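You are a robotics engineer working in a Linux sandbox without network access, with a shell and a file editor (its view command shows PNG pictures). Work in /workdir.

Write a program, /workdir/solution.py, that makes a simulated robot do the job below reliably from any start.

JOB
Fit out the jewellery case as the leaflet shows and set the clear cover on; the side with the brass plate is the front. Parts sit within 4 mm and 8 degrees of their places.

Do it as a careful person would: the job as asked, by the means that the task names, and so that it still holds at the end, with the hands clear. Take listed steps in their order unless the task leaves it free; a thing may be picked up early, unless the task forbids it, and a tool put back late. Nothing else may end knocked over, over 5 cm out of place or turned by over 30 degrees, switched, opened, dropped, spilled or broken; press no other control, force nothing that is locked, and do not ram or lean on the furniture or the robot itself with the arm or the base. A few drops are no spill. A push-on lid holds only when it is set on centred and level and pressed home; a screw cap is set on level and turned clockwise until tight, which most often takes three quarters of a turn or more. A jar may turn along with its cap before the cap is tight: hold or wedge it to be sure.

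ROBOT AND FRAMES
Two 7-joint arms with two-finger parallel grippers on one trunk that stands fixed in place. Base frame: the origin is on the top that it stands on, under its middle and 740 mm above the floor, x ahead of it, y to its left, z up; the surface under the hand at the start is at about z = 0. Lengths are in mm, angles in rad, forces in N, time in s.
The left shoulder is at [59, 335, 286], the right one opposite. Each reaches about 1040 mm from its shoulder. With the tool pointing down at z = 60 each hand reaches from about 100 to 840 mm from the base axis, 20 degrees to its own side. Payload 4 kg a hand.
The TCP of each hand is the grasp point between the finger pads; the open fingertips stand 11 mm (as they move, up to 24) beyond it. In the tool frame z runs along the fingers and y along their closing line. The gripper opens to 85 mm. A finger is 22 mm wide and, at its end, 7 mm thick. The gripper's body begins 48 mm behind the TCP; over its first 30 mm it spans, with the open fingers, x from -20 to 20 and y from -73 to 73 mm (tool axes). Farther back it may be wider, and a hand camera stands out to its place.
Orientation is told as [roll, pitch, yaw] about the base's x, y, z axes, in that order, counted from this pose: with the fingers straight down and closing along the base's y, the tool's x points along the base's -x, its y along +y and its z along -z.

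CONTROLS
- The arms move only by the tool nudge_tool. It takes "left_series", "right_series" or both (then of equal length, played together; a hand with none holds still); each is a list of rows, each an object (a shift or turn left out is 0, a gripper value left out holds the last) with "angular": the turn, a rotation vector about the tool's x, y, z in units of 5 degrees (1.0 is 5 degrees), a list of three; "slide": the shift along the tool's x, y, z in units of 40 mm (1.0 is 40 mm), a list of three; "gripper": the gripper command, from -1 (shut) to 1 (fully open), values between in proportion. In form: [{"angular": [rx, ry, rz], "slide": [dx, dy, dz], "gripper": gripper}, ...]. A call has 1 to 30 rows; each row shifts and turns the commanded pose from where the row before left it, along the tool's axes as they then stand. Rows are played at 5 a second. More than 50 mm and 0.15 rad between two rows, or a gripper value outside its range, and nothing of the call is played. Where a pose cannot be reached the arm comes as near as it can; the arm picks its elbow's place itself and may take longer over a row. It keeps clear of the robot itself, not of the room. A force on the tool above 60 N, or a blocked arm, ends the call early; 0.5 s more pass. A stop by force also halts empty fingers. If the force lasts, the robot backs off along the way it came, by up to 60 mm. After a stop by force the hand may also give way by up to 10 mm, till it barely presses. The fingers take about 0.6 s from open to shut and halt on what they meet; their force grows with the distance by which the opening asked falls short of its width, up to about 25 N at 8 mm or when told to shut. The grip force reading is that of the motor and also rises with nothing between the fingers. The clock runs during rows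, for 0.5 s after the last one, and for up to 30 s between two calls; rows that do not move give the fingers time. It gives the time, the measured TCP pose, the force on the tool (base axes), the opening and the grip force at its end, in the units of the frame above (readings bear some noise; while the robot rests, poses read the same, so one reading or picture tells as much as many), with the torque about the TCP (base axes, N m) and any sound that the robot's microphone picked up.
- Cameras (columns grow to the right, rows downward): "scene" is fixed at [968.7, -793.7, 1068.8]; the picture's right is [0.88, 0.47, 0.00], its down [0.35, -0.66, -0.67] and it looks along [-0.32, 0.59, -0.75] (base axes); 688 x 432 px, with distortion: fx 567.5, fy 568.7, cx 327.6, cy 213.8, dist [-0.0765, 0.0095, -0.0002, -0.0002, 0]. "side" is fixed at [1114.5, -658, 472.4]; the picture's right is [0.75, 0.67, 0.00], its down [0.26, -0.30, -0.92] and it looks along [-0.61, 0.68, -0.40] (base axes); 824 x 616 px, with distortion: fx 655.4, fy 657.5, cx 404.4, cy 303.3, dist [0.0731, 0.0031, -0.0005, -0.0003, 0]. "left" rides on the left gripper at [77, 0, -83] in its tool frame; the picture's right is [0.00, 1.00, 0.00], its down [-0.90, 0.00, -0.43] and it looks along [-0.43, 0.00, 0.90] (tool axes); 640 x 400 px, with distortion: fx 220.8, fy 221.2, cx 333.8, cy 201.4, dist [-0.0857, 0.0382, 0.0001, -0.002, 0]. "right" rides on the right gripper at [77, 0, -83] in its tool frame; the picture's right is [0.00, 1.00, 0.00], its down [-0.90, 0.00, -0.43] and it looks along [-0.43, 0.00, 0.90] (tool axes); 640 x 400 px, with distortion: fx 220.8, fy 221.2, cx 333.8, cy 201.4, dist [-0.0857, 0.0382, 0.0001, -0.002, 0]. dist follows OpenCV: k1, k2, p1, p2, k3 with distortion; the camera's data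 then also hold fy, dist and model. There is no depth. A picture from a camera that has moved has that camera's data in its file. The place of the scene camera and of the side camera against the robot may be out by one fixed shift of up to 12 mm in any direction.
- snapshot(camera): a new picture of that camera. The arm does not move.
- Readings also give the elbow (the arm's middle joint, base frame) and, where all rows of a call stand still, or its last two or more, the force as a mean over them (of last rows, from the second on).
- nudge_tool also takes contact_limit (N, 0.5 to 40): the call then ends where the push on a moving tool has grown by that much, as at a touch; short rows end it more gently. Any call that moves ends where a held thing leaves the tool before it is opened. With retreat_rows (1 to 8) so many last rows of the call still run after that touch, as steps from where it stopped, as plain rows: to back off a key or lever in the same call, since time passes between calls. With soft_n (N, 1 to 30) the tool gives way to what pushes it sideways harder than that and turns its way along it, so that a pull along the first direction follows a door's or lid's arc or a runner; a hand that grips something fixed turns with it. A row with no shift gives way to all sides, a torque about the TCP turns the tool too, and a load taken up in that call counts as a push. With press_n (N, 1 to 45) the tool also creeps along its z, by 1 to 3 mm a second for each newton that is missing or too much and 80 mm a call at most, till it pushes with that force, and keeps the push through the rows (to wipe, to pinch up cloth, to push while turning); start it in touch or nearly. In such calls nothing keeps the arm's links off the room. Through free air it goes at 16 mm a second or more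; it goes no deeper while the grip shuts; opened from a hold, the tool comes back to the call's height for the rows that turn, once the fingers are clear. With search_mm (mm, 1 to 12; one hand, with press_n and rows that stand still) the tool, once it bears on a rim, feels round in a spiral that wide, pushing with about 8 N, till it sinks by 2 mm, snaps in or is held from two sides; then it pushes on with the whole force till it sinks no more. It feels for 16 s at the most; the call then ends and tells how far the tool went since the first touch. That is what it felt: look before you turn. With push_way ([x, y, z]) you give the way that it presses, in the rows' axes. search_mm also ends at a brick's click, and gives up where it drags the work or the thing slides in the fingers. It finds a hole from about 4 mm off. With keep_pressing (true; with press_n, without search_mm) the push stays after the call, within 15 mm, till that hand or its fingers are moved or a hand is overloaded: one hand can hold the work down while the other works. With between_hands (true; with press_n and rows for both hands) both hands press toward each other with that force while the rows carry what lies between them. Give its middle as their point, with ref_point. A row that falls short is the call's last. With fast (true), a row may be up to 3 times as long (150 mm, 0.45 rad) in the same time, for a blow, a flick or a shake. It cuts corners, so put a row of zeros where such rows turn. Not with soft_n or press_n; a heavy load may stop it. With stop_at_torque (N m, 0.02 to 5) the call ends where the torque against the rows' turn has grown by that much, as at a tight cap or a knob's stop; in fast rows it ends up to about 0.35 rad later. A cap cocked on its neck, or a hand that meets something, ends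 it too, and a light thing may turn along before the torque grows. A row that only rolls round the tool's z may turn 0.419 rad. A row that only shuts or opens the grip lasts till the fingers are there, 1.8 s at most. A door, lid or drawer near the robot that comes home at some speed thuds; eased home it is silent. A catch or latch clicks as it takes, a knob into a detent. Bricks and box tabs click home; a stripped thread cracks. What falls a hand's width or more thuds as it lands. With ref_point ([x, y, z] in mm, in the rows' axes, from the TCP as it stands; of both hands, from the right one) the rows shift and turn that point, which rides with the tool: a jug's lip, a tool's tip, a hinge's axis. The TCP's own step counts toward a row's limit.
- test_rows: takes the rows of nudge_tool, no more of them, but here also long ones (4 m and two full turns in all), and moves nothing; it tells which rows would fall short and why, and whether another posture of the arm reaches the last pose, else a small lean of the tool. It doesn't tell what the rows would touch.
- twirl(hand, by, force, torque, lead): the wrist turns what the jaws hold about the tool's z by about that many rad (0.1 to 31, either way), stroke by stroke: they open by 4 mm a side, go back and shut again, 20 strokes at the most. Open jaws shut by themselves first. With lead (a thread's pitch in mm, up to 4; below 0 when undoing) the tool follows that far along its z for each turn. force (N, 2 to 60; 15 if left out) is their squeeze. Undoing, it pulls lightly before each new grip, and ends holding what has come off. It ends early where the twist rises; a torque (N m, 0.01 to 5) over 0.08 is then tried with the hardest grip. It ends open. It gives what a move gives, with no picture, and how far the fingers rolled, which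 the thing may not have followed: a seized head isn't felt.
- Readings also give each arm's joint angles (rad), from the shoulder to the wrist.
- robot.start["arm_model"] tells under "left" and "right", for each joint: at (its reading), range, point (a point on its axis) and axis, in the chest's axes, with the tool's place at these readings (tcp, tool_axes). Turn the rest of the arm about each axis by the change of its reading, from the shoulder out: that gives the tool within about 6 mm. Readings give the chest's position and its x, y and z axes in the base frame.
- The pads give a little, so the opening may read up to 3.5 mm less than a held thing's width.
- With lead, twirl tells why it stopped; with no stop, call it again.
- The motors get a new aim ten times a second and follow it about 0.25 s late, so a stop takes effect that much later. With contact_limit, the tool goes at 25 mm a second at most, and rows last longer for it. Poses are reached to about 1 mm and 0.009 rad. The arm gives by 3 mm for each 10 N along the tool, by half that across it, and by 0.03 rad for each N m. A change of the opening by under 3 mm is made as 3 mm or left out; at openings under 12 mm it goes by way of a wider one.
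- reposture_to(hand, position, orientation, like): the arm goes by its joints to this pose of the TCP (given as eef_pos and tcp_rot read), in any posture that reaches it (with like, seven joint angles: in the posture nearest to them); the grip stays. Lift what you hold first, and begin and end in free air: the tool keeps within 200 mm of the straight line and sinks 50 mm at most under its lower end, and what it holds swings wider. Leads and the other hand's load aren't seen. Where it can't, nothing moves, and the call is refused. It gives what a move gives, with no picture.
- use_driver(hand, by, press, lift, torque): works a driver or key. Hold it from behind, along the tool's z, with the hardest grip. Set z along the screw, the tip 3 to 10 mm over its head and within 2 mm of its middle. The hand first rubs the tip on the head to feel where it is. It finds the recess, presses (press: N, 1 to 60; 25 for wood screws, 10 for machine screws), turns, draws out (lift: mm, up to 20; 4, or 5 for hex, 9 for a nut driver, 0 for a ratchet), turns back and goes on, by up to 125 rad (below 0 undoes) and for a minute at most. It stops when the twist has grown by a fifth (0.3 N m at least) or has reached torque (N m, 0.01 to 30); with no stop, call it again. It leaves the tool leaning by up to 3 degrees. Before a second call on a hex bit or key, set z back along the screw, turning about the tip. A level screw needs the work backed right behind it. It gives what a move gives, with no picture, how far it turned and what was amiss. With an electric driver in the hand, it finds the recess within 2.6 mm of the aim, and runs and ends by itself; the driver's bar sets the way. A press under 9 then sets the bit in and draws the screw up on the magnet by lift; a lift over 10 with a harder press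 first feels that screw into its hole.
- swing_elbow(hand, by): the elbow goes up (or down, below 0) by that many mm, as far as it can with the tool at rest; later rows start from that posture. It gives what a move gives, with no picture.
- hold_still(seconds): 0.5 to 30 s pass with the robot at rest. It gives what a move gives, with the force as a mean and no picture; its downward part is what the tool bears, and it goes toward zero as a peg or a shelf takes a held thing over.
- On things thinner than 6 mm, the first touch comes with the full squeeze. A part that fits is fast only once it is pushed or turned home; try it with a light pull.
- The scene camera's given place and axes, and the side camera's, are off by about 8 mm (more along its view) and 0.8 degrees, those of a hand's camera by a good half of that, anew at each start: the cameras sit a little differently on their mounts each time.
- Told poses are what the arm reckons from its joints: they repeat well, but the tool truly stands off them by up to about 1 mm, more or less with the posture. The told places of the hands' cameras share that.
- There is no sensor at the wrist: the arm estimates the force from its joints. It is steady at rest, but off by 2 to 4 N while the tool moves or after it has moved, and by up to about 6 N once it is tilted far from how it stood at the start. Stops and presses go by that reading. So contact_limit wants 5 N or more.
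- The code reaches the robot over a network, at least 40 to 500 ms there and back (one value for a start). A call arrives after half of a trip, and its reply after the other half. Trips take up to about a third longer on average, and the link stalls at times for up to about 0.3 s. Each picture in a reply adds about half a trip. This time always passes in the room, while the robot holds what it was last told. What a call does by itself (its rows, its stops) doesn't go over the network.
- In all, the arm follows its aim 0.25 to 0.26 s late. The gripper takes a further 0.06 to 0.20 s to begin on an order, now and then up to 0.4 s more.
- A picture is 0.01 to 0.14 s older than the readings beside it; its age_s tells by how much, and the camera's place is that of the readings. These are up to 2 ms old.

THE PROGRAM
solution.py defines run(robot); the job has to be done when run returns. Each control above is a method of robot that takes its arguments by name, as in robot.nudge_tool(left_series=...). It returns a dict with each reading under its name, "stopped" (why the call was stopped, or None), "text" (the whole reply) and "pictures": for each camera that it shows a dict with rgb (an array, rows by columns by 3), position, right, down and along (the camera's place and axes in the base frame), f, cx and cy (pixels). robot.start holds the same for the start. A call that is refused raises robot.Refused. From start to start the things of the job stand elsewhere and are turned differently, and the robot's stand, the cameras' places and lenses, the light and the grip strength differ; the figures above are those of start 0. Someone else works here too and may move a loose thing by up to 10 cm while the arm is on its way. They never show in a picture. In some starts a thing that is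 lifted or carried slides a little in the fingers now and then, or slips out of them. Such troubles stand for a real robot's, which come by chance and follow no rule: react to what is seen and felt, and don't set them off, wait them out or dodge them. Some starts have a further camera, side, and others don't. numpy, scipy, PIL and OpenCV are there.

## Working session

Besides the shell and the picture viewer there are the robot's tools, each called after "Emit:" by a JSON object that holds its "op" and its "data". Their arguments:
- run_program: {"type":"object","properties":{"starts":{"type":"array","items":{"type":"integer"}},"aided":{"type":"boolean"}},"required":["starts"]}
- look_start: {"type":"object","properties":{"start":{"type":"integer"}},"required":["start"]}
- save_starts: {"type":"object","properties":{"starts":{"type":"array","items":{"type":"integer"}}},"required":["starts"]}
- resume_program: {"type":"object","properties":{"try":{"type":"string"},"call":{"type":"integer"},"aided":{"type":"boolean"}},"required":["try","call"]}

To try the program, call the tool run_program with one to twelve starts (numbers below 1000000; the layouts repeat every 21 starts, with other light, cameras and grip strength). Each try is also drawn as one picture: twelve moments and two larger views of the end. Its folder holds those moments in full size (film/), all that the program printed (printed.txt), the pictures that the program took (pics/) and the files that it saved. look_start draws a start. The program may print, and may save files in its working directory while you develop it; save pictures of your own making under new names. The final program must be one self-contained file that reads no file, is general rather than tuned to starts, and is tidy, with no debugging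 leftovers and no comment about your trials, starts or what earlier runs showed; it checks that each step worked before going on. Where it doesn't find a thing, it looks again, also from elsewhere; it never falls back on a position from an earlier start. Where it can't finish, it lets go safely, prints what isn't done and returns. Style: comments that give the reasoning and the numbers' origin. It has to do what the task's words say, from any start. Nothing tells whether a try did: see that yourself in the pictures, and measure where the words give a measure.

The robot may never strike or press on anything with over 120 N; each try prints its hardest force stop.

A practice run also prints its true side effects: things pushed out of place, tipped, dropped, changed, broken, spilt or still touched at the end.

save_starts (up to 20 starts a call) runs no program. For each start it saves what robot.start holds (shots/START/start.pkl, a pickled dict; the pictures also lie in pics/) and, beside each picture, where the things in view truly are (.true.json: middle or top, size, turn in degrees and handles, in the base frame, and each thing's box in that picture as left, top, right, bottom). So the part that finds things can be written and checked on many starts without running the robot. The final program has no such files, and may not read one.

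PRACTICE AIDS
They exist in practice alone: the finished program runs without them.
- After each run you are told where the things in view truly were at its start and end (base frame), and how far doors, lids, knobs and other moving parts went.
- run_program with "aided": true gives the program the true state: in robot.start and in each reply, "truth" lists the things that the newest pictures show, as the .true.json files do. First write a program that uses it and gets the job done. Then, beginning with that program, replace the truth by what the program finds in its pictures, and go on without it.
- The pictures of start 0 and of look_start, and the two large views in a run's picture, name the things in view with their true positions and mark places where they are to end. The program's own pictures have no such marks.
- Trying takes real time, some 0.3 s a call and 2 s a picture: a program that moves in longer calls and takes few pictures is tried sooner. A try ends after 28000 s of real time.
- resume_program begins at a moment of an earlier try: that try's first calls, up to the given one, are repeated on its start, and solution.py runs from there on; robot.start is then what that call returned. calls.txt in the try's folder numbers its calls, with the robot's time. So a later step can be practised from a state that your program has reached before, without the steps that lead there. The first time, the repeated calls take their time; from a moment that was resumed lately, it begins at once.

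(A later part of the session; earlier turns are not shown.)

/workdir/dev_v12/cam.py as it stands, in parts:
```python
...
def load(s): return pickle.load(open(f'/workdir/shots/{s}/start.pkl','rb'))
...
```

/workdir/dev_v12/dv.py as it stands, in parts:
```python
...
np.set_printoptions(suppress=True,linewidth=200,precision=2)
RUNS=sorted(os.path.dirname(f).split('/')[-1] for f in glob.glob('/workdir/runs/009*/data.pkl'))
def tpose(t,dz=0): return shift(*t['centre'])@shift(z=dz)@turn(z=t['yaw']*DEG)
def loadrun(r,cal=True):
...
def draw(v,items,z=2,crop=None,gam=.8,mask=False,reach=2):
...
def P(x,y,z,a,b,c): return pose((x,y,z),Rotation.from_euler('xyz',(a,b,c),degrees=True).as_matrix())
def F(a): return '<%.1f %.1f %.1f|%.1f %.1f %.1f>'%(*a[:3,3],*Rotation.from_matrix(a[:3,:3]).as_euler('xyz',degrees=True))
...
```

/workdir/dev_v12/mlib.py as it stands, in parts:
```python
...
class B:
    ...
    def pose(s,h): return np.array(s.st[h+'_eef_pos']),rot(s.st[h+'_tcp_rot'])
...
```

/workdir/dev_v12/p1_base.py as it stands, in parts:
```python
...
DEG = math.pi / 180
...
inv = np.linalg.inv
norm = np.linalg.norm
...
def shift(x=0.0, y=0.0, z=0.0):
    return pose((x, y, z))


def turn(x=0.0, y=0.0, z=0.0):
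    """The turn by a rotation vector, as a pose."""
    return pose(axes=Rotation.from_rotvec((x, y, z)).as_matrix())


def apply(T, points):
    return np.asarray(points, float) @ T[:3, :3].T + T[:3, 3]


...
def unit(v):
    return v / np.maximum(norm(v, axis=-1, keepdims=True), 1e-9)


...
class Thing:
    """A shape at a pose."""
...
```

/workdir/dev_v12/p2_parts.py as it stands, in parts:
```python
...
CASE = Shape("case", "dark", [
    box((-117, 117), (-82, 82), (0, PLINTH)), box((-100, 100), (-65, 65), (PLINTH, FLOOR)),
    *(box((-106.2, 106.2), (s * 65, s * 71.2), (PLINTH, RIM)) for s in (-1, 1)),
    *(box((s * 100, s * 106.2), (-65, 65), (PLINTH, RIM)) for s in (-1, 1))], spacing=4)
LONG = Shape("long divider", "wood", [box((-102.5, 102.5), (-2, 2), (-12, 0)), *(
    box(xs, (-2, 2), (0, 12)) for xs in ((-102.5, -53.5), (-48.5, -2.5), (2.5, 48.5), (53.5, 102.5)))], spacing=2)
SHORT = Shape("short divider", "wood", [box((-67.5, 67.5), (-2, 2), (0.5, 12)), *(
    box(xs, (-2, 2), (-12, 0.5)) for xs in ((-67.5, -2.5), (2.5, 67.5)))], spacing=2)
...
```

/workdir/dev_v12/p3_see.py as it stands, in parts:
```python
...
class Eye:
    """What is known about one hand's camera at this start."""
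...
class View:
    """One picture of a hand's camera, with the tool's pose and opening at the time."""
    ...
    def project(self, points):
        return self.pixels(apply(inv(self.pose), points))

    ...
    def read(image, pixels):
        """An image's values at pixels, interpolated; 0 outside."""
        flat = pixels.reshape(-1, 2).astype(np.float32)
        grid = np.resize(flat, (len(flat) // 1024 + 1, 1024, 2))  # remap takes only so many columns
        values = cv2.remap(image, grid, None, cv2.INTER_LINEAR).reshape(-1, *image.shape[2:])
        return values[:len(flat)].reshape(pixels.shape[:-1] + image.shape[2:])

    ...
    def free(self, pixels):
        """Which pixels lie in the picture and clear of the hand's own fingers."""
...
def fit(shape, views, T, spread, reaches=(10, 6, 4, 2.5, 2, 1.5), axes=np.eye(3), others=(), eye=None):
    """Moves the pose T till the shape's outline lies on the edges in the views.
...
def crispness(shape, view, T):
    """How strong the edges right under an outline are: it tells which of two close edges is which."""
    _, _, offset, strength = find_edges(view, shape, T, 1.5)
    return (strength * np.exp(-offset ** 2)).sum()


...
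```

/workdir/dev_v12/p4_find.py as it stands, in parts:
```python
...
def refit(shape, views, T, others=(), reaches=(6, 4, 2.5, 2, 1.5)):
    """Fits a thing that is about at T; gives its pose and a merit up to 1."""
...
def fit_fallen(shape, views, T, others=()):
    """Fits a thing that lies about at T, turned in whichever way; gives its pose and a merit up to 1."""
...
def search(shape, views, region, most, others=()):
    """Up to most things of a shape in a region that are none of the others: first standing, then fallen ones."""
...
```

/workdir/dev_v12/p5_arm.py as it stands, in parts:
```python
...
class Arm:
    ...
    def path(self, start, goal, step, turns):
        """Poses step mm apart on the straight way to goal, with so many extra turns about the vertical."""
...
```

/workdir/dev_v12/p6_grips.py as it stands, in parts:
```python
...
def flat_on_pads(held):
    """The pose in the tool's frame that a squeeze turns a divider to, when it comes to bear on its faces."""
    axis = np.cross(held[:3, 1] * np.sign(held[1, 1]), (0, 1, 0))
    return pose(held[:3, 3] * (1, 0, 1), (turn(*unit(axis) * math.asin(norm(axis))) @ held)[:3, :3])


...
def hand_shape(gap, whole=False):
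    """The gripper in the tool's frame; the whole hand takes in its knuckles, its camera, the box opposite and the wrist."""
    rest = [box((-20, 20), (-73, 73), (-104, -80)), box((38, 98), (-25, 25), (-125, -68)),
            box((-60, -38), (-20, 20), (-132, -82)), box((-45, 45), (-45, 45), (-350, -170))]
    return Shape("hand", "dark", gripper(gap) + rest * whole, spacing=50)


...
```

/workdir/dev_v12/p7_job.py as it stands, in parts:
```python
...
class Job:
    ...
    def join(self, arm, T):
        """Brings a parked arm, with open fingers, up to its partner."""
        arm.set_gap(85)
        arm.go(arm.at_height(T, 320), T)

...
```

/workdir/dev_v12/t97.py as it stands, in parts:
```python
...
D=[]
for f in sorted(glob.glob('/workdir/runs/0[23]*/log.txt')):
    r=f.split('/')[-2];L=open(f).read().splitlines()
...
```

View /workdir/v/f229.jpg

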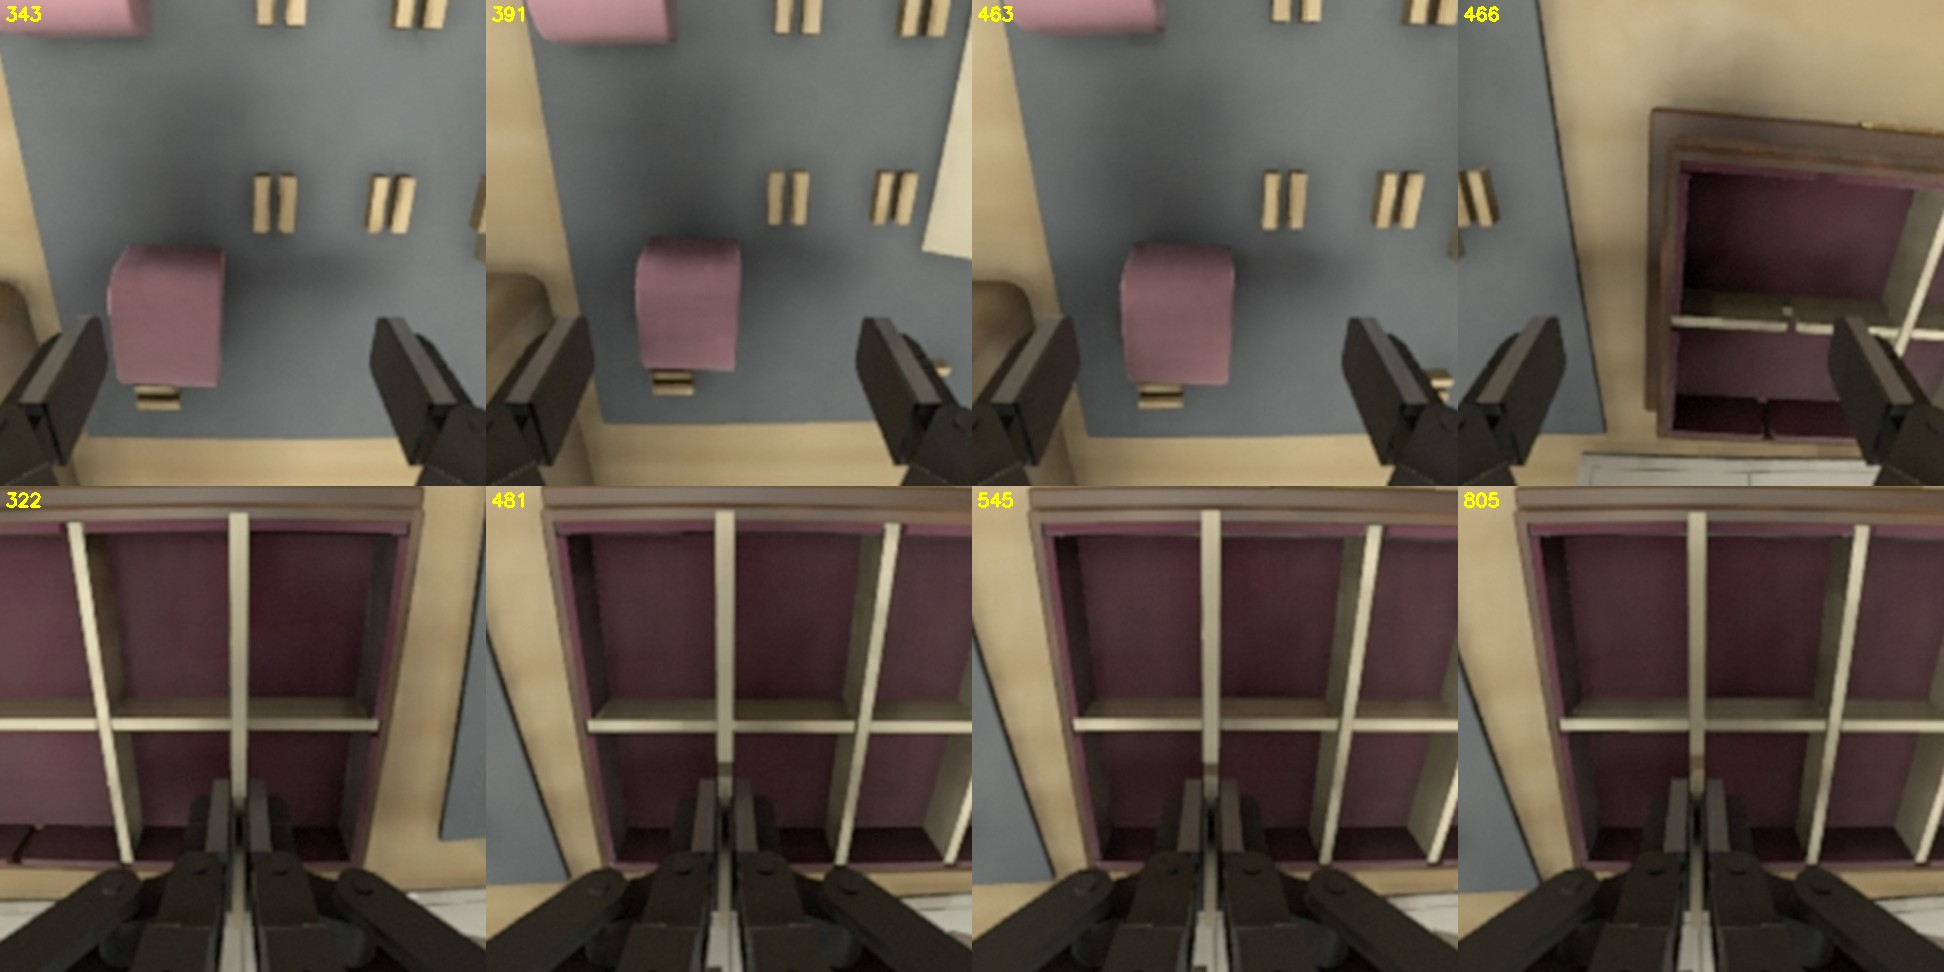

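```bash
cd /workdir/runs/038_start229; ls pics | grep png | awk -F_ '$1>350 && $1<470' | tr '\n' ' '; python3 - <<'E'
import cv2,numpy as np,glob
def c(n,z=1.0):
    f=glob.glob(f'pics/{n}_*.png')[0];im=cv2.imread(f);im=(255*(im/255)**.75).astype(np.uint8);im=cv2.resize(im,None,fx=z,fy=z,interpolation=cv2.INTER_CUBIC);cv2.putText(im,f[5:-4],(5,20),0,.6,(0,255,255),2);return im
import os
ns=[f.split('_')[0] for f in sorted(os.listdir('pics')) if f.endswith('png') and 390<int(f.split('_')[0])<425]
print(ns)
ns=(['391','397']+[n for n in ns if 400<int(n)<425])[:5]+['463','466','469','475']
ims=[c(n) for n in ns][:9]
while len(ims)<9: ims.append(ims[0]*0)
cv2.imwrite('/workdir/v/f229.jpg',np.vstack([np.hstack(ims[k:k+3]) for k in (0,3,6)]),[1,90])
E
```

```text
352_left.png 362_right.png 365_right.png 368_right.png 372_right.png 378_left.png 381_left.png 384_left.png 387_left.png 391_left.png 394_left.png 397_left.png 404_left.png 415_left.png 416_right.png 434_right.png 437_right.png 440_right.png 443_right.png 451_left.png 454_left.png 457_left.png 460_left.png 463_left.png 466_left.png 469_left.png ['391', '394', '397', '404', '415', '416']
```

View /workdir/v/f229.jpg

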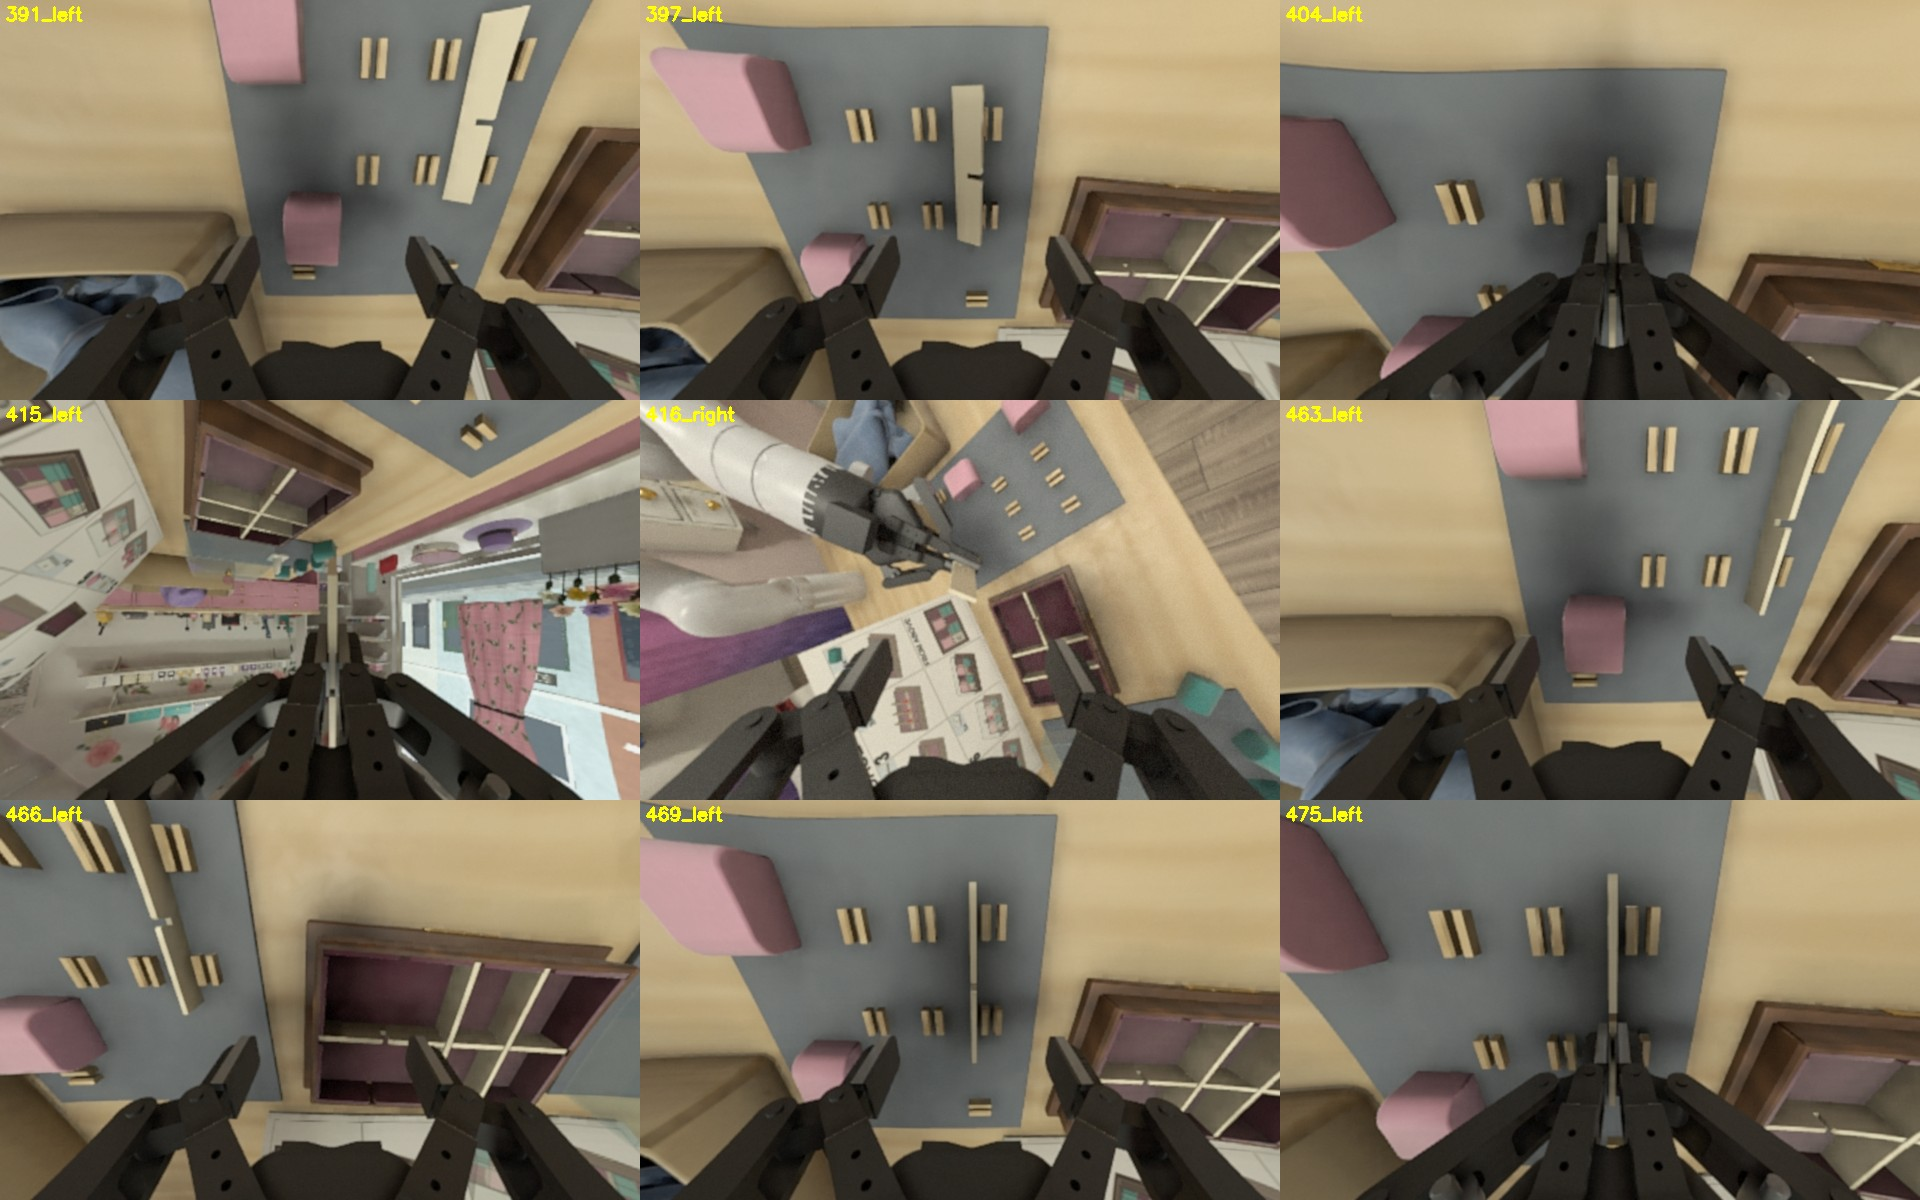

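```bash
cd /workdir/dev; cat ../runs/038_start229/pics/463_left.json; grep -n "class View" -A32 p3_see.py; cat > t104.py <<'E'
from dv import *
import re,json
def G(s): return P(*map(float,s.replace('|',' ').split()))
D=[]
for f in sorted(glob.glob('/workdir/runs/0[23]*/log.txt')):
    r=f.split('/')[-2];L=open(f).read().splitlines();d=None
    if int(r[:3])<25 or not os.path.exists(f[:-7]+'data.pkl'): continue
    for i,l in enumerate(L):
        if ' inspect ' in l and 'divider' in l:
            T=G(re.search('<(.*?)>',l)[1]);m=float(l.split('>')[1].split()[0]);j=i+1;sh='L' if 'long' in l else 'S'
            if '  again' in L[j]: T=G(re.search('<(.*?)>',L[j])[1]);m=float(L[j].split('>')[1].split()[0]);j+=1
            if m<.45: continue
            if d is None: d=pickle.load(open(f[:-7]+'data.pkl','rb'))
            D.append(dict(run=r,call=l.split()[0],sh=sh,T=T,merit=m,pics=[{k:v for k,v in d['pics'][int(L[j+k].split()[-1])].items() if k!='truth'} for k in range(3)]))
pickle.dump(D,open('/tmp/slots.pkl','wb'));print(len(D))
E
python3 t104.py
```

```text
{"position": [604.1, 311.9, 169.6], "right": [-0.0093, -1.0, 0.0026], "down": [-0.9031, 0.0096, 0.4295], "along": [-0.4295, 0.0017, -0.9031], "f": 220.8, "cx": 333.8, "cy": 201.4, "fy": 221.2, "dist": [-0.0857, 0.0382, 0.0001, -0.002, 0], "model": "radial", "age_s": 0.056}13:class View:
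14-    """One picture of a hand's camera, with the tool's pose and opening at the time."""
15-
16-    def __init__(self, picture, eye, tool, gap):
17-        # The tool's reading strays by up to 1 mm against the camera's, so a held part is tied to the latter.
18-        self.eye, self.gap, self.tool = eye, gap, pose(picture["position"], tool[:3, :3]) @ shift(*-CAMERA)
19-        self.rgb = np.asarray(picture["rgb"], np.float32)
20-        axes = np.stack([picture["right"], picture["down"], picture["along"]], axis=1)
21-        self.told = pose(picture["position"], Rotation.from_matrix(axes).as_matrix())
22-        self.focal = np.array([picture["f"], picture.get("fy", picture["f"])])
23-        self.centre = np.array([picture["cx"], picture["cy"]])
24-        self.dist = picture.get("dist", (0, 0, 0, 0, 0))
25-        self.maps = {}
26-        if eye.table is None:
27-            eye.table = self.table_colour()
28-
29-    @property
30-    def pose(self):
31-        return self.told @ self.eye.fix
32-
33-    def pixels(self, local):
34-        """Where points given in the camera's frame show, by OpenCV's lens model."""
35-        k1, k2, p1, p2, k3 = self.dist
36-        x, y = np.moveaxis(np.clip(local[..., :2] / np.maximum(local[..., 2:], 1.0), -3, 3), -1, 0)
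37-        r2 = x * x + y * y
38-        radial = 1 + r2 * (k1 + r2 * (k2 + r2 * k3))
39-        bent = (x * radial + 2 * p1 * x * y + p2 * (r2 + 2 * x * x),
40-                y * radial + p1 * (r2 + 2 * y * y) + 2 * p2 * x * y)
41-        return np.stack(bent, axis=-1) * self.focal + self.centre
42-
43-    def project(self, points):
44-        return self.pixels(apply(inv(self.pose), points))
45-
284
```

```bash
cd /workdir/dev; cat > fin.py <<'E'
# views from the pictures of a run of the final build
from dv import *
import json
def finview(run,name,eye,gap=85):
    f=f'/workdir/runs/{run}/pics/{name}';p=json.load(open(f+'.json'));p['rgb']=cv2.imread(f+'.png')[:,:,::-1]
    R=np.stack([p['right'],p['down'],p['along']],1);C=np.array([[0,1,0],[-.903,0,-.43],[-.43,0,.903]]).T
    tool=pose(p['position'],Rotation.from_matrix(R@C.T).as_matrix())
    return View(p,eye,tool,gap)
E
cat > t105.py <<'E'
from fin import *
D=pickle.load(open('/tmp/slots.pkl','rb'))
def views(d):
    out=[]
    for p in d['pics']:
        e=Eye();e.table=np.zeros(3);e.fix=p['fix'];e.doubt=1.5;out.append(View(p,e,p['tool'],p['gap']))
    return out
def A(sh,V,T): return sum(crispness(sh,v,T) for v in V)
def B(sh,V,T):
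    xs=(0,) if sh is SHORT else (-51,0,51);s=-1 if sh is SHORT else 1
    x,z=np.meshgrid(np.arange(-9,10.),s*np.arange(4,11.,2))
    out=[]
    for v in V:
        for x0 in xs:
            sight=unit(apply(inv(T),v.pose[:3,3])-(x0,0,0))
            px=v.project(apply(T,np.stack([x+x0,0*x,z],-1)))
            if abs(sight[1])>.3 and v.free(px).all():
                c=np.log(v.read(v.rgb,px)+6).mean(0)
                out.append(max(min(norm(c[k]-c[k-6]),norm(c[k]-c[k+6])) for k in range(6,13)))
    return np.mean(out) if out else np.nan
FL=turn(x=math.pi)
if __name__=='__main__':
  R=[]
  for d in D:
    sh=LONG if d['sh']=='L' else SHORT;V=views(d);T=d['T']
    R.append((d['run'],d['call'],d['sh'],T[2,2],d['merit'],A(sh,V,T)-A(sh,V,T@FL),B(sh,V,T),B(sh,V,T@FL)))
  for s in 'LS':
    r=[x for x in R if x[2]==s]
    print(s,len(r),'A',np.sort([x[5] for x in r])[:10],'med',np.median([x[5] for x in r]))
    print('  B',np.sort([x[6]-x[7] for x in r])[:10],'med',np.nanmedian([x[6]-x[7] for x in r]),'nan',sum(np.isnan(x[6]-x[7]) for x in r))
    for x in r:
        if x[3]<.9 or x[5]<60 or not x[6]-x[7]>.2: print('   %s %s %s up %.2f m %.2f A %.0f B %.2f %.2f'%x)
  e=Eye()
  for ns in((463,466,469),(527,530,533),(592,595,598),(658,661,664),(723,726,729),(787,790,793),(340,343,346)):
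    V=[finview('038_start229',f'{n}_left',e) for n in ns]
    T,m=refit(SHORT,V,shift(593,196 if ns[0]>400 else 180,18),(),(12,8,6,4,2.5,2,1.5));print(F(T),m,A(SHORT,V,T)-A(SHORT,V,T@FL),B(SHORT,V,T),B(SHORT,V,T@FL))
E
python3 t105.py
```

```text
L 86 A [1919.75 2330.15 2459.78 2798.98 3059.17 3088.13 3292.78 3412.22 3750.86 3752.64] med 5883.317317641049
  B [0.02 0.02 0.09 0.1  0.13 0.15 0.18 0.19 0.19 0.2 ] med 0.3821875 nan 0
   025_start63 138 L up 0.00 m 0.92 A 13830 B 2.20 0.02
   025_start64 138 L up -0.05 m 0.68 A 10466 B 2.00 0.04
   025_start64 187 L up -0.07 m 0.67 A 11512 B 2.12 0.03
   025_start64 236 L up -0.05 m 0.83 A 9536 B 1.99 0.03
   025_start64 285 L up -0.04 m 0.83 A 10461 B 2.05 0.03
   025_start67 134 L up 0.00 m 0.87 A 12415 B 1.98 0.03
   025_start72 137 L up 0.00 m 0.71 A 8435 B 1.43 0.03
   025_start72 216 L up 0.00 m 0.77 A 8666 B 1.56 0.03
   025_start72 298 L up -0.02 m 0.82 A 10857 B 1.70 0.03
   025_start72 380 L up 0.00 m 0.78 A 11217 B 1.66 0.03
   025_start72 473 L up -0.02 m 0.87 A 9655 B 1.48 0.02
   026_start8 196 L up 1.00 m 0.87 A 3088 B 0.43 0.29
   027_start29 181 L up 0.00 m 0.72 A 9585 B 3.29 0.06
   027_start31 87 L up 1.00 m 0.93 A 6641 B 0.62 0.43
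   027_start34 131 L up 0.07 m 0.77 A 18702 B 3.07 0.02
   027_start37 87 L up 1.00 m 0.92 A 5176 B 0.61 0.51
   027_start37 184 L up -0.25 m 0.78 A 16289 B 2.30 0.02
   028_start37 87 L up 1.00 m 0.92 A 5963 B 0.52 0.43
   028_start38 82 L up 1.00 m 0.92 A 4543 B 0.60 0.41
   028_start39 83 L up 1.00 m 0.93 A 6008 B 0.56 0.37
   029_start109 83 L up 1.00 m 0.93 A 6239 B 0.46 0.44
   030_start121 87 L up 1.00 m 0.92 A 5158 B 0.46 0.28
   030_start124 82 L up 1.00 m 0.93 A 6789 B 0.44 0.41
   036_start121 155 L up 1.00 m 0.90 A 4560 B 0.35 0.21
   036_start121 242 L up 0.09 m 0.76 A 13322 B 2.09 0.04
S 198 A [-4883.03 -3818.41  1044.14  1073.79  1079.49  1211.65  1231.77  1310.96  1318.01  1368.4 ] med 2158.87238801644
  B [-2.27 -1.11  0.16  0.16  0.17  0.19  0.2   0.2   0.2   0.2 ] med 0.33553746 nan 0
   025_start83 212 S up -1.00 m 0.94 A -4883 B 0.02 1.13
   025_start83 293 S up -0.51 m 0.89 A 2956 B 1.75 0.08
   025_start83 376 S up -0.47 m 0.89 A 3790 B 1.88 0.08
   025_start83 462 S up -0.47 m 0.83 A 2801 B 1.86 0.07
   025_start83 545 S up -0.34 m 0.88 A 4041 B 2.31 0.03
   025_start83 629 S up -0.28 m 0.89 A 4440 B 2.36 0.01
   025_start83 713 S up -0.30 m 0.88 A 4530 B 2.41 0.02
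   025_start83 796 S up 0.29 m 0.85 A -3818 B 0.02 2.28
   025_start83 881 S up -0.24 m 0.87 A 4500 B 2.43 0.01
   027_start25 241 S up 0.01 m 0.89 A 2851 B 1.41 0.03
   027_start25 288 S up 0.00 m 0.89 A 2051 B 1.81 0.06
   027_start25 338 S up -0.01 m 0.88 A 3803 B 1.58 0.03
   027_start25 393 S up 0.00 m 0.82 A 2925 B 1.36 0.02
   027_start32 244 S up 1.00 m 0.94 A 3052 B 0.24 0.06
   027_start35 292 S up 1.00 m 0.81 A 2144 B 0.26 0.06
   027_start35 339 S up 1.00 m 0.94 A 1543 B 0.25 0.08
   027_start37 243 S up 1.00 m 0.92 A 2390 B 0.35 0.19
   028_start64 161 S up 1.00 m 0.97 A 2492 B 0.26 0.06
   029_start110 192 S up 1.00 m 0.96 A 2102 B 0.25 0.05
   029_start111 160 S up 1.00 m 0.96 A 1905 B 0.31 0.15
   030_start114 249 S up 0.40 m 0.85 A 4386 B 2.08 0.02
<590.1 196.5 12.1|0.2 -0.1 -0.6> 0.8164285714285715 -1760.6577129517318 0.035835415 0.4246127
<591.2 197.6 12.1|1.4 -0.1 -0.6> 0.8534415584415584 -826.0290022939807 0.071642876 0.46692443
<591.2 198.4 12.0|-0.2 -0.1 -0.5> 0.8502325581395349 -1339.0718805715442 0.04012485 0.4328646
<591.5 200.0 12.1|2.0 -0.1 -0.5> 0.7522147651006712 -836.8655880776278 0.08596633 0.43646976
<592.1 200.0 12.0|0.0 -0.0 -0.7> 0.8941798941798942 -1926.8640455447094 0.046275686 0.44580632
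<592.4 199.7 12.3|0.1 -0.0 -1.0> 0.839605077574048 -770.1608750356827 0.066166624 0.43474144
<592.2 181.1 12.0|-0.0 -0.1 -0.1> 0.8959036144578314 2090.564274446515 0.42576846 0.02807516
```

```bash
cd /workdir/dev; grep -A12 "^239 " ../runs/030_start114/log.txt | head -3; grep "^24[0-9] \|^25[0-9] \|^26[0-9] " ../runs/030_start114/log.txt | cut -c1-170; cat > t106.py <<'E'
from fin import *
import re
def G(s): return P(*map(float,s.replace('|',' ').split()))
run='038_start229';eyes=dict(left=Eye(),right=Eye())
names=[os.path.basename(f)[:-4] for f in sorted(glob.glob(f'/workdir/runs/{run}/pics/*.png')) if 'left' in f or 'right' in f]
names=[n for n in names if 0<int(n[:3])][:16];print(names)
V=[finview(run,n,eyes[n[4:]]) for n in names];T=shift(496,-9)@turn(z=85*DEG)
for h in('right','left'):
    T,s=fit(CASE,[v for v in V if v.eye is eyes[h]],T,(0.003,0.003,0.5,50,50,0.7),(20,14,10,6,4,2.5,2,1.5,1.5),eye=eyes[h]);eyes[h].doubt=1.5;print(h,s,F(eyes[h].fix))
I=[finview(run,f'{n}_left',eyes['left']) for n in(391,394,397)]
T,m=fit_fallen(SHORT,I,shift(595,193,14));print(F(T),m)
g=finview(run,'404_left',eyes['left'],4);held=inv(g.tool)@T;print('held',F(held),F(flat_on_pads(held)))
C=[(held,[finview(run,'415_left',eyes['left'],4),finview(run,'416_right',eyes['right'])])]
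V,e,t=loadrun('030_start114');L=open('../runs/030_start114/log.txt').read().splitlines()
for i,l in enumerate(L):
    if ' inspect ' in l or '  again' in l: ins=G(re.search('<(.*?)>',l)[1])
    if ' gripped ' in l: tool=G(re.search('<(.*?)>',l)[1])
    if 'passing' in l: C.append((inv(tool)@ins,[V[int(L[i+k].split()[-1])] for k in(1,2)]));print('held',F(C[-1][0]),F(flat_on_pads(C[-1][0])))
pickle.dump([(h,[(dict(rgb=v.rgb,position=v.told[:3,3],right=v.told[:3,0],down=v.told[:3,1],along=v.told[:3,2],f=v.focal[0],fy=v.focal[1],cx=v.centre[0],cy=v.centre[1],dist=v.dist),v.eye.fix,v.eye.table,v.tool,v.gap) for v in vs]) for h,vs in C],open('/tmp/flip.pkl','wb'))
E
python3 t106.py; cat > t107.py <<'E'
from dv import *
ims=[]
for held,raw in pickle.load(open('/tmp/flip.pkl','rb')):
    V=[]
    for p,fx,tb,tool,gap in raw:
        e=Eye();e.fix=fx;e.table=tb;e.doubt=1.5;V.append(View(p,e,tool,gap))
    hand=Thing(hand_shape(4),V[0].tool);R=[]
    for flip in(0,math.pi):
      for z in(4,0,-4,-8,-12):
        part=V[0].tool@shift(z=z)@flat_on_pads(held)@turn(x=flip)
        T,s=fit(SHORT,V,part,(0.002,0.05,0.002,2,2,5),(4,2.5,2,1.5),V[0].tool[:3,:3],[hand]);R.append((s,T))
        print(flip>0,z,'%.2f'%s,F(inv(V[0].tool)@T),'%.0f'%sum(crispness(SHORT,v,T) for v in V))
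    T=max(R,key=lambda r:r[0])[1];ims+=[draw(v,[(SHORT,T)],z=3,crop=(160,200)) for v in V]
cv2.imwrite('/workdir/v/flip.jpg',np.hstack(ims))
E
python3 t107.py
```

```text
239 613s   case 0.84 <-0.1 -0.1 -0.3|0.0 0.0 0.0> ERR(-1 -0 -0|0 tilt 0/0)
239 613s   check 0.97 0.93 <0.2 -0.2 -0.0|-0.0 -0.0 -0.2> ERR(-1 -1 0|0 tilt 0/0)
239 613s     pic s029 view 54
249 628s inspect short divider <591.1 407.4 12.8|66.4 -0.2 176.5> 0.85 was <591.1 407.3 14.5|61.5 -0.2 176.4> ERR(-1 -1 -0|-1 tilt 66/66)
249 628s     pic s032 view 57
249 628s     pic s033 view 58
249 628s     pic s034 view 59
254 639s   scoop left -13.00 23.59 35.59 short by -2.42 [ 0.1 -1.1  2.3]
255 642s gripped short divider 4.10 38.6 <605.1 406.2 29.6|180.0 0.0 -3.6> [-1.  -1.3  3.6]
256 643s     pic s035 view 60
256 646s   hand over left <504.0 160.0 189.3|180.0 60.0 120.0> <533.1 108.8 256.1|-152.4 11.5 9.2>
266 678s   passing [0.44] <0.0 4.6 -10.6|-66.4 0.1 0.0> ERR(12 1 -4|0 tilt 60/61)
266 678s     pic s036 view 61
266 678s     pic s037 view 62
266 678s TROUBLE the short divider could not be passed to the other hand 
['014_right', '017_right', '021_right', '024_right', '032_left', '036_left', '040_left', '043_left', '051_right', '055_right', '060_right', '065_right', '074_left', '081_left', '084_left', '088_left']
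right 0.8534854245880862 <3.5 0.4 -1.2|-0.5 -0.2 -0.3>
left 0.8755364806866953 <1.3 1.4 -6.3|-0.2 -0.0 -0.1>
<592.3 197.1 13.3|-115.5 0.0 -0.3> 0.8849923896499239
held <-14.7 -1.6 18.2|64.7 -0.1 -0.2> <-14.7 -0.0 18.2|0.0 -0.2 -0.0>
held <-14.0 -0.3 16.8|-113.6 0.2 179.9> <-14.0 -0.0 16.8|180.0 0.1 180.0>
False 4 0.53 <-16.9 0.3 20.5|0.0 3.6 0.0> 4214
False 0 0.76 <-17.5 0.3 11.4|-0.0 -0.7 0.1> 6023
False -4 0.84 <-17.7 0.4 7.8|0.0 2.5 0.0> 8136
False -8 0.84 <-17.7 0.4 7.8|0.0 2.4 0.0> 8129
False -12 0.88 <-17.1 0.4 7.9|0.0 2.1 0.1> 7922
True 4 0.55 <-16.9 0.3 20.5|-180.0 3.7 0.0> 4056
True 0 0.77 <-17.4 0.3 11.4|180.0 -0.6 0.1> 5941
True -4 0.85 <-17.7 0.4 7.8|-180.0 2.5 0.1> 8093
True -8 0.86 <-17.7 0.4 7.8|-180.0 2.5 0.0> 8152
True -12 0.84 <-17.5 0.4 7.8|-180.0 2.2 0.0> 7872
False 4 0.53 <-15.4 0.1 22.7|180.0 1.5 -180.0> 3586
False 0 0.75 <-12.4 0.3 13.9|-180.0 -2.6 179.9> 6396
False -4 0.89 <-12.8 0.4 10.4|-180.0 0.1 179.9> 10427
False -8 0.89 <-12.8 0.4 10.4|-180.0 -0.0 179.9> 10433
False -12 0.90 <-12.8 0.4 10.3|-180.0 -0.1 179.9> 10441
True 4 0.55 <-15.6 0.1 22.6|-0.0 1.6 -180.0> 3683
True 0 0.71 <-12.4 0.4 13.8|0.0 -2.5 179.9> 6264
True -4 0.87 <-12.7 0.4 10.0|0.0 -0.5 179.9> 10405
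True -8 0.86 <-12.7 0.4 10.0|0.0 -0.5 179.9> 10430
True -12 0.87 <-12.7 0.4 9.9|0.0 -0.5 179.9> 10381
```

View /workdir/v/flip.jpg

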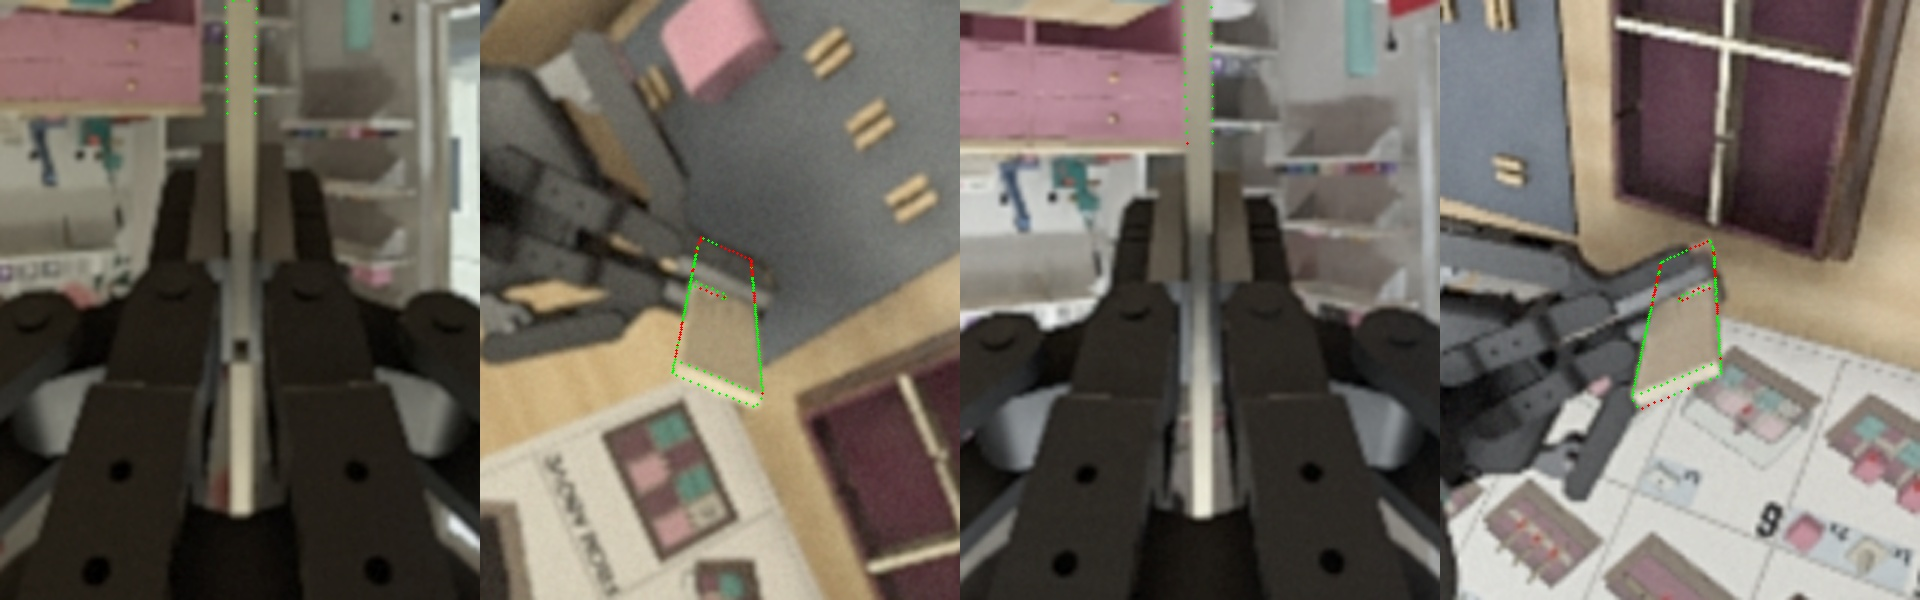

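```bash
cd /workdir/dev; cat > pl.py <<'E'
import json,glob,sys
L=[]
for f in sorted(glob.glob(f'/workdir/runs/{sys.argv[1]}/pics/*.json')):
    d=json.load(open(f));p=d['position'];n=f.split('/')[-1][:-5]
    if int(sys.argv[2])<=int(n.split('_')[0])<=int(sys.argv[3]): L.append('%s%s(%d,%d,%d)'%(n.split('_')[0],n.split('_')[1][0],*p) if p[2]<380 else n.split('_')[0]+'^')
print(' '.join(L))
E
python3 pl.py 038_start226 85 260; python3 pl.py 038_start229 85 280; echo; python3 pl.py 038_start225 85 900; cat ../runs/038_start225/printed.txt; grep -v "nudge_tool$\|snapshot$" ../runs/038_start225/calls.txt
```

```text
085l(580,-72,252) 090l(543,47,212) 093l(490,162,212) 099l(557,236,166) 104l(359,236,247) 107l(441,191,166) 122r(444,329,112) 131r(512,184,304) 132l(577,430,257) 146l(560,372,220) 158l(478,24,222) 159r(576,-337,286) 166r(566,-303,226) 176r(621,-9,167) 178r(621,-9,157) 198^ 202^ 205^ 208^ 215^ 218^ 221^ 224^ 229l(374,214,227) 232l(579,214,167) 235l(464,169,166) 240l(464,168,116) 247l(619,-7,167) 249l(617,-7,156) 260l(620,-7,173)
088l(520,63,214) 094l(559,234,171) 099l(362,234,251) 102l(445,190,171) 116r(445,329,114) 125r(509,183,306) 126l(577,433,257) 139l(560,374,223) 151l(475,27,223) 152r(572,-338,287) 160r(563,-304,226) 170r(504,92,169) 172r(505,92,158) 194^ 197^ 200^ 203^ 210^ 213^ 216^ 220^ 225l(371,211,229) 228l(576,213,169) 231l(462,168,169) 236l(462,166,119) 242l(488,-109,172) 244l(486,-110,159) 254l(486,-110,176) 258l(384,-54,196) 261l(606,-75,176) 265l(604,167,169) 270l(613,396,189) 274l(650,280,169) 279l(649,280,126)

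088l(659,181,254) 093l(640,382,214) 096l(577,275,214) 100l(560,523,171) 104l(358,524,242) 108l(444,568,172) 114l(444,568,118) 121l(682,170,172) 123l(682,170,159) 135l(683,168,176) 138l(607,72,176) 142l(674,291,176) 145l(606,265,169) 148l(605,495,169) 151l(651,380,169) 157l(651,381,126) 162l(602,254,180) 164l(602,253,166) 173l(601,254,176) 176l(478,244,176) 179l(699,177,176) 183l(606,315,169) 187l(610,546,179) 190l(651,431,168) 196l(650,430,125) 200l(649,238,178) 202l(649,239,165) 211l(650,238,176) 214l(527,229,176) 217l(747,161,176) 221l(605,367,168) 225l(614,597,189) 229l(650,481,169) 235l(650,480,126) 239l(552,269,180) 241l(552,269,166) 250l(552,269,175) 253l(430,259,175) 256l(648,192,176) 261l(662,176,184) 264l(721,-45,185) 267l(735,77,184) 273l(733,93,131) 278l(646,313,191) 280l(647,312,177) 289l(647,313,188) 292l(743,237,189) 295l(523,304,189) 298l(683,63,183) 301l(662,-142,183) 304l(732,-50,182) 311l(733,-51,140) 315l(636,283,192) 317l(637,282,179) 326l(637,281,189) 329l(514,274,189) 332l(733,203,189) 339r(689,-266,180) 343r(587,-62,189) 347r(676,-144,179) 353r(662,-153,147) 363^ 366^ 369^ 372^ 378^ 381^ 384^ 387^ 394r(546,-86,182) 397r(755,-90,182) 400r(661,-42,183) 406r(662,-60,148) 412r(542,320,199) 414r(541,321,188) 422r(518,302,187) 425r(605,224,186) 428r(425,330,186) 434r(516,-152,200) 437r(736,-121,180) 440r(616,-93,180) 445r(683,-51,312) 448r(673,80,313) 456r(602,-42,78) 472l(360,502,228) 475l(575,503,189) 478l(460,547,188) 484l(458,549,137) 488l(540,313,191) 490l(540,313,177) 499l(539,313,188) 502l(636,236,188) 505l(416,303,188) 511r(753,-297,192) 514r(663,-84,191) 517r(749,-172,190) 521r(709,-69,312) 525r(691,56,312) 531r(750,-227,134) 544l(665,44,190) 548l(642,-163,191) 551l(709,-71,192) 559^ 562^ 565^ 568^ 574^ 577^ 580^ 583^ 587l(670,101,191) 590l(669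,-126,192) 593l(715,-12,191) 599l(714,-13,137) 603l(740,187,200) 605l(741,185,187) 613l(741,186,198) 616l(665,90,198) 619l(732,309,198) 622l(629,498,182) 626l(453,636,201) 629l(563,603,182) 635l(564,603,128) 641l(625,70,202) 643l(626,70,188) 652l(627,69,188) 655l(529,146,188) 658l(726,84,188) 661l(583,429,182) 664l(716,616,181) 667l(686,497,181) 674l(688,497,128) 678l(531,100,202) 680l(530,100,190) 688l(532,101,187) 691l(434,175,187) 694l(655,111,187) 698l(597,-114,226) 701l(368,-114,226) 704l(482,-160,226) 710l(480,-161,177) 715l(657,176,251) 717l(658,176,238) 726l(659,177,233) 729l(649,300,234) 732l(582,80,233)
the right arm was stopped in row 4 (right hand): the held thing left the tool
the ring cone is not where it was
The case is fitted out and covered.
```

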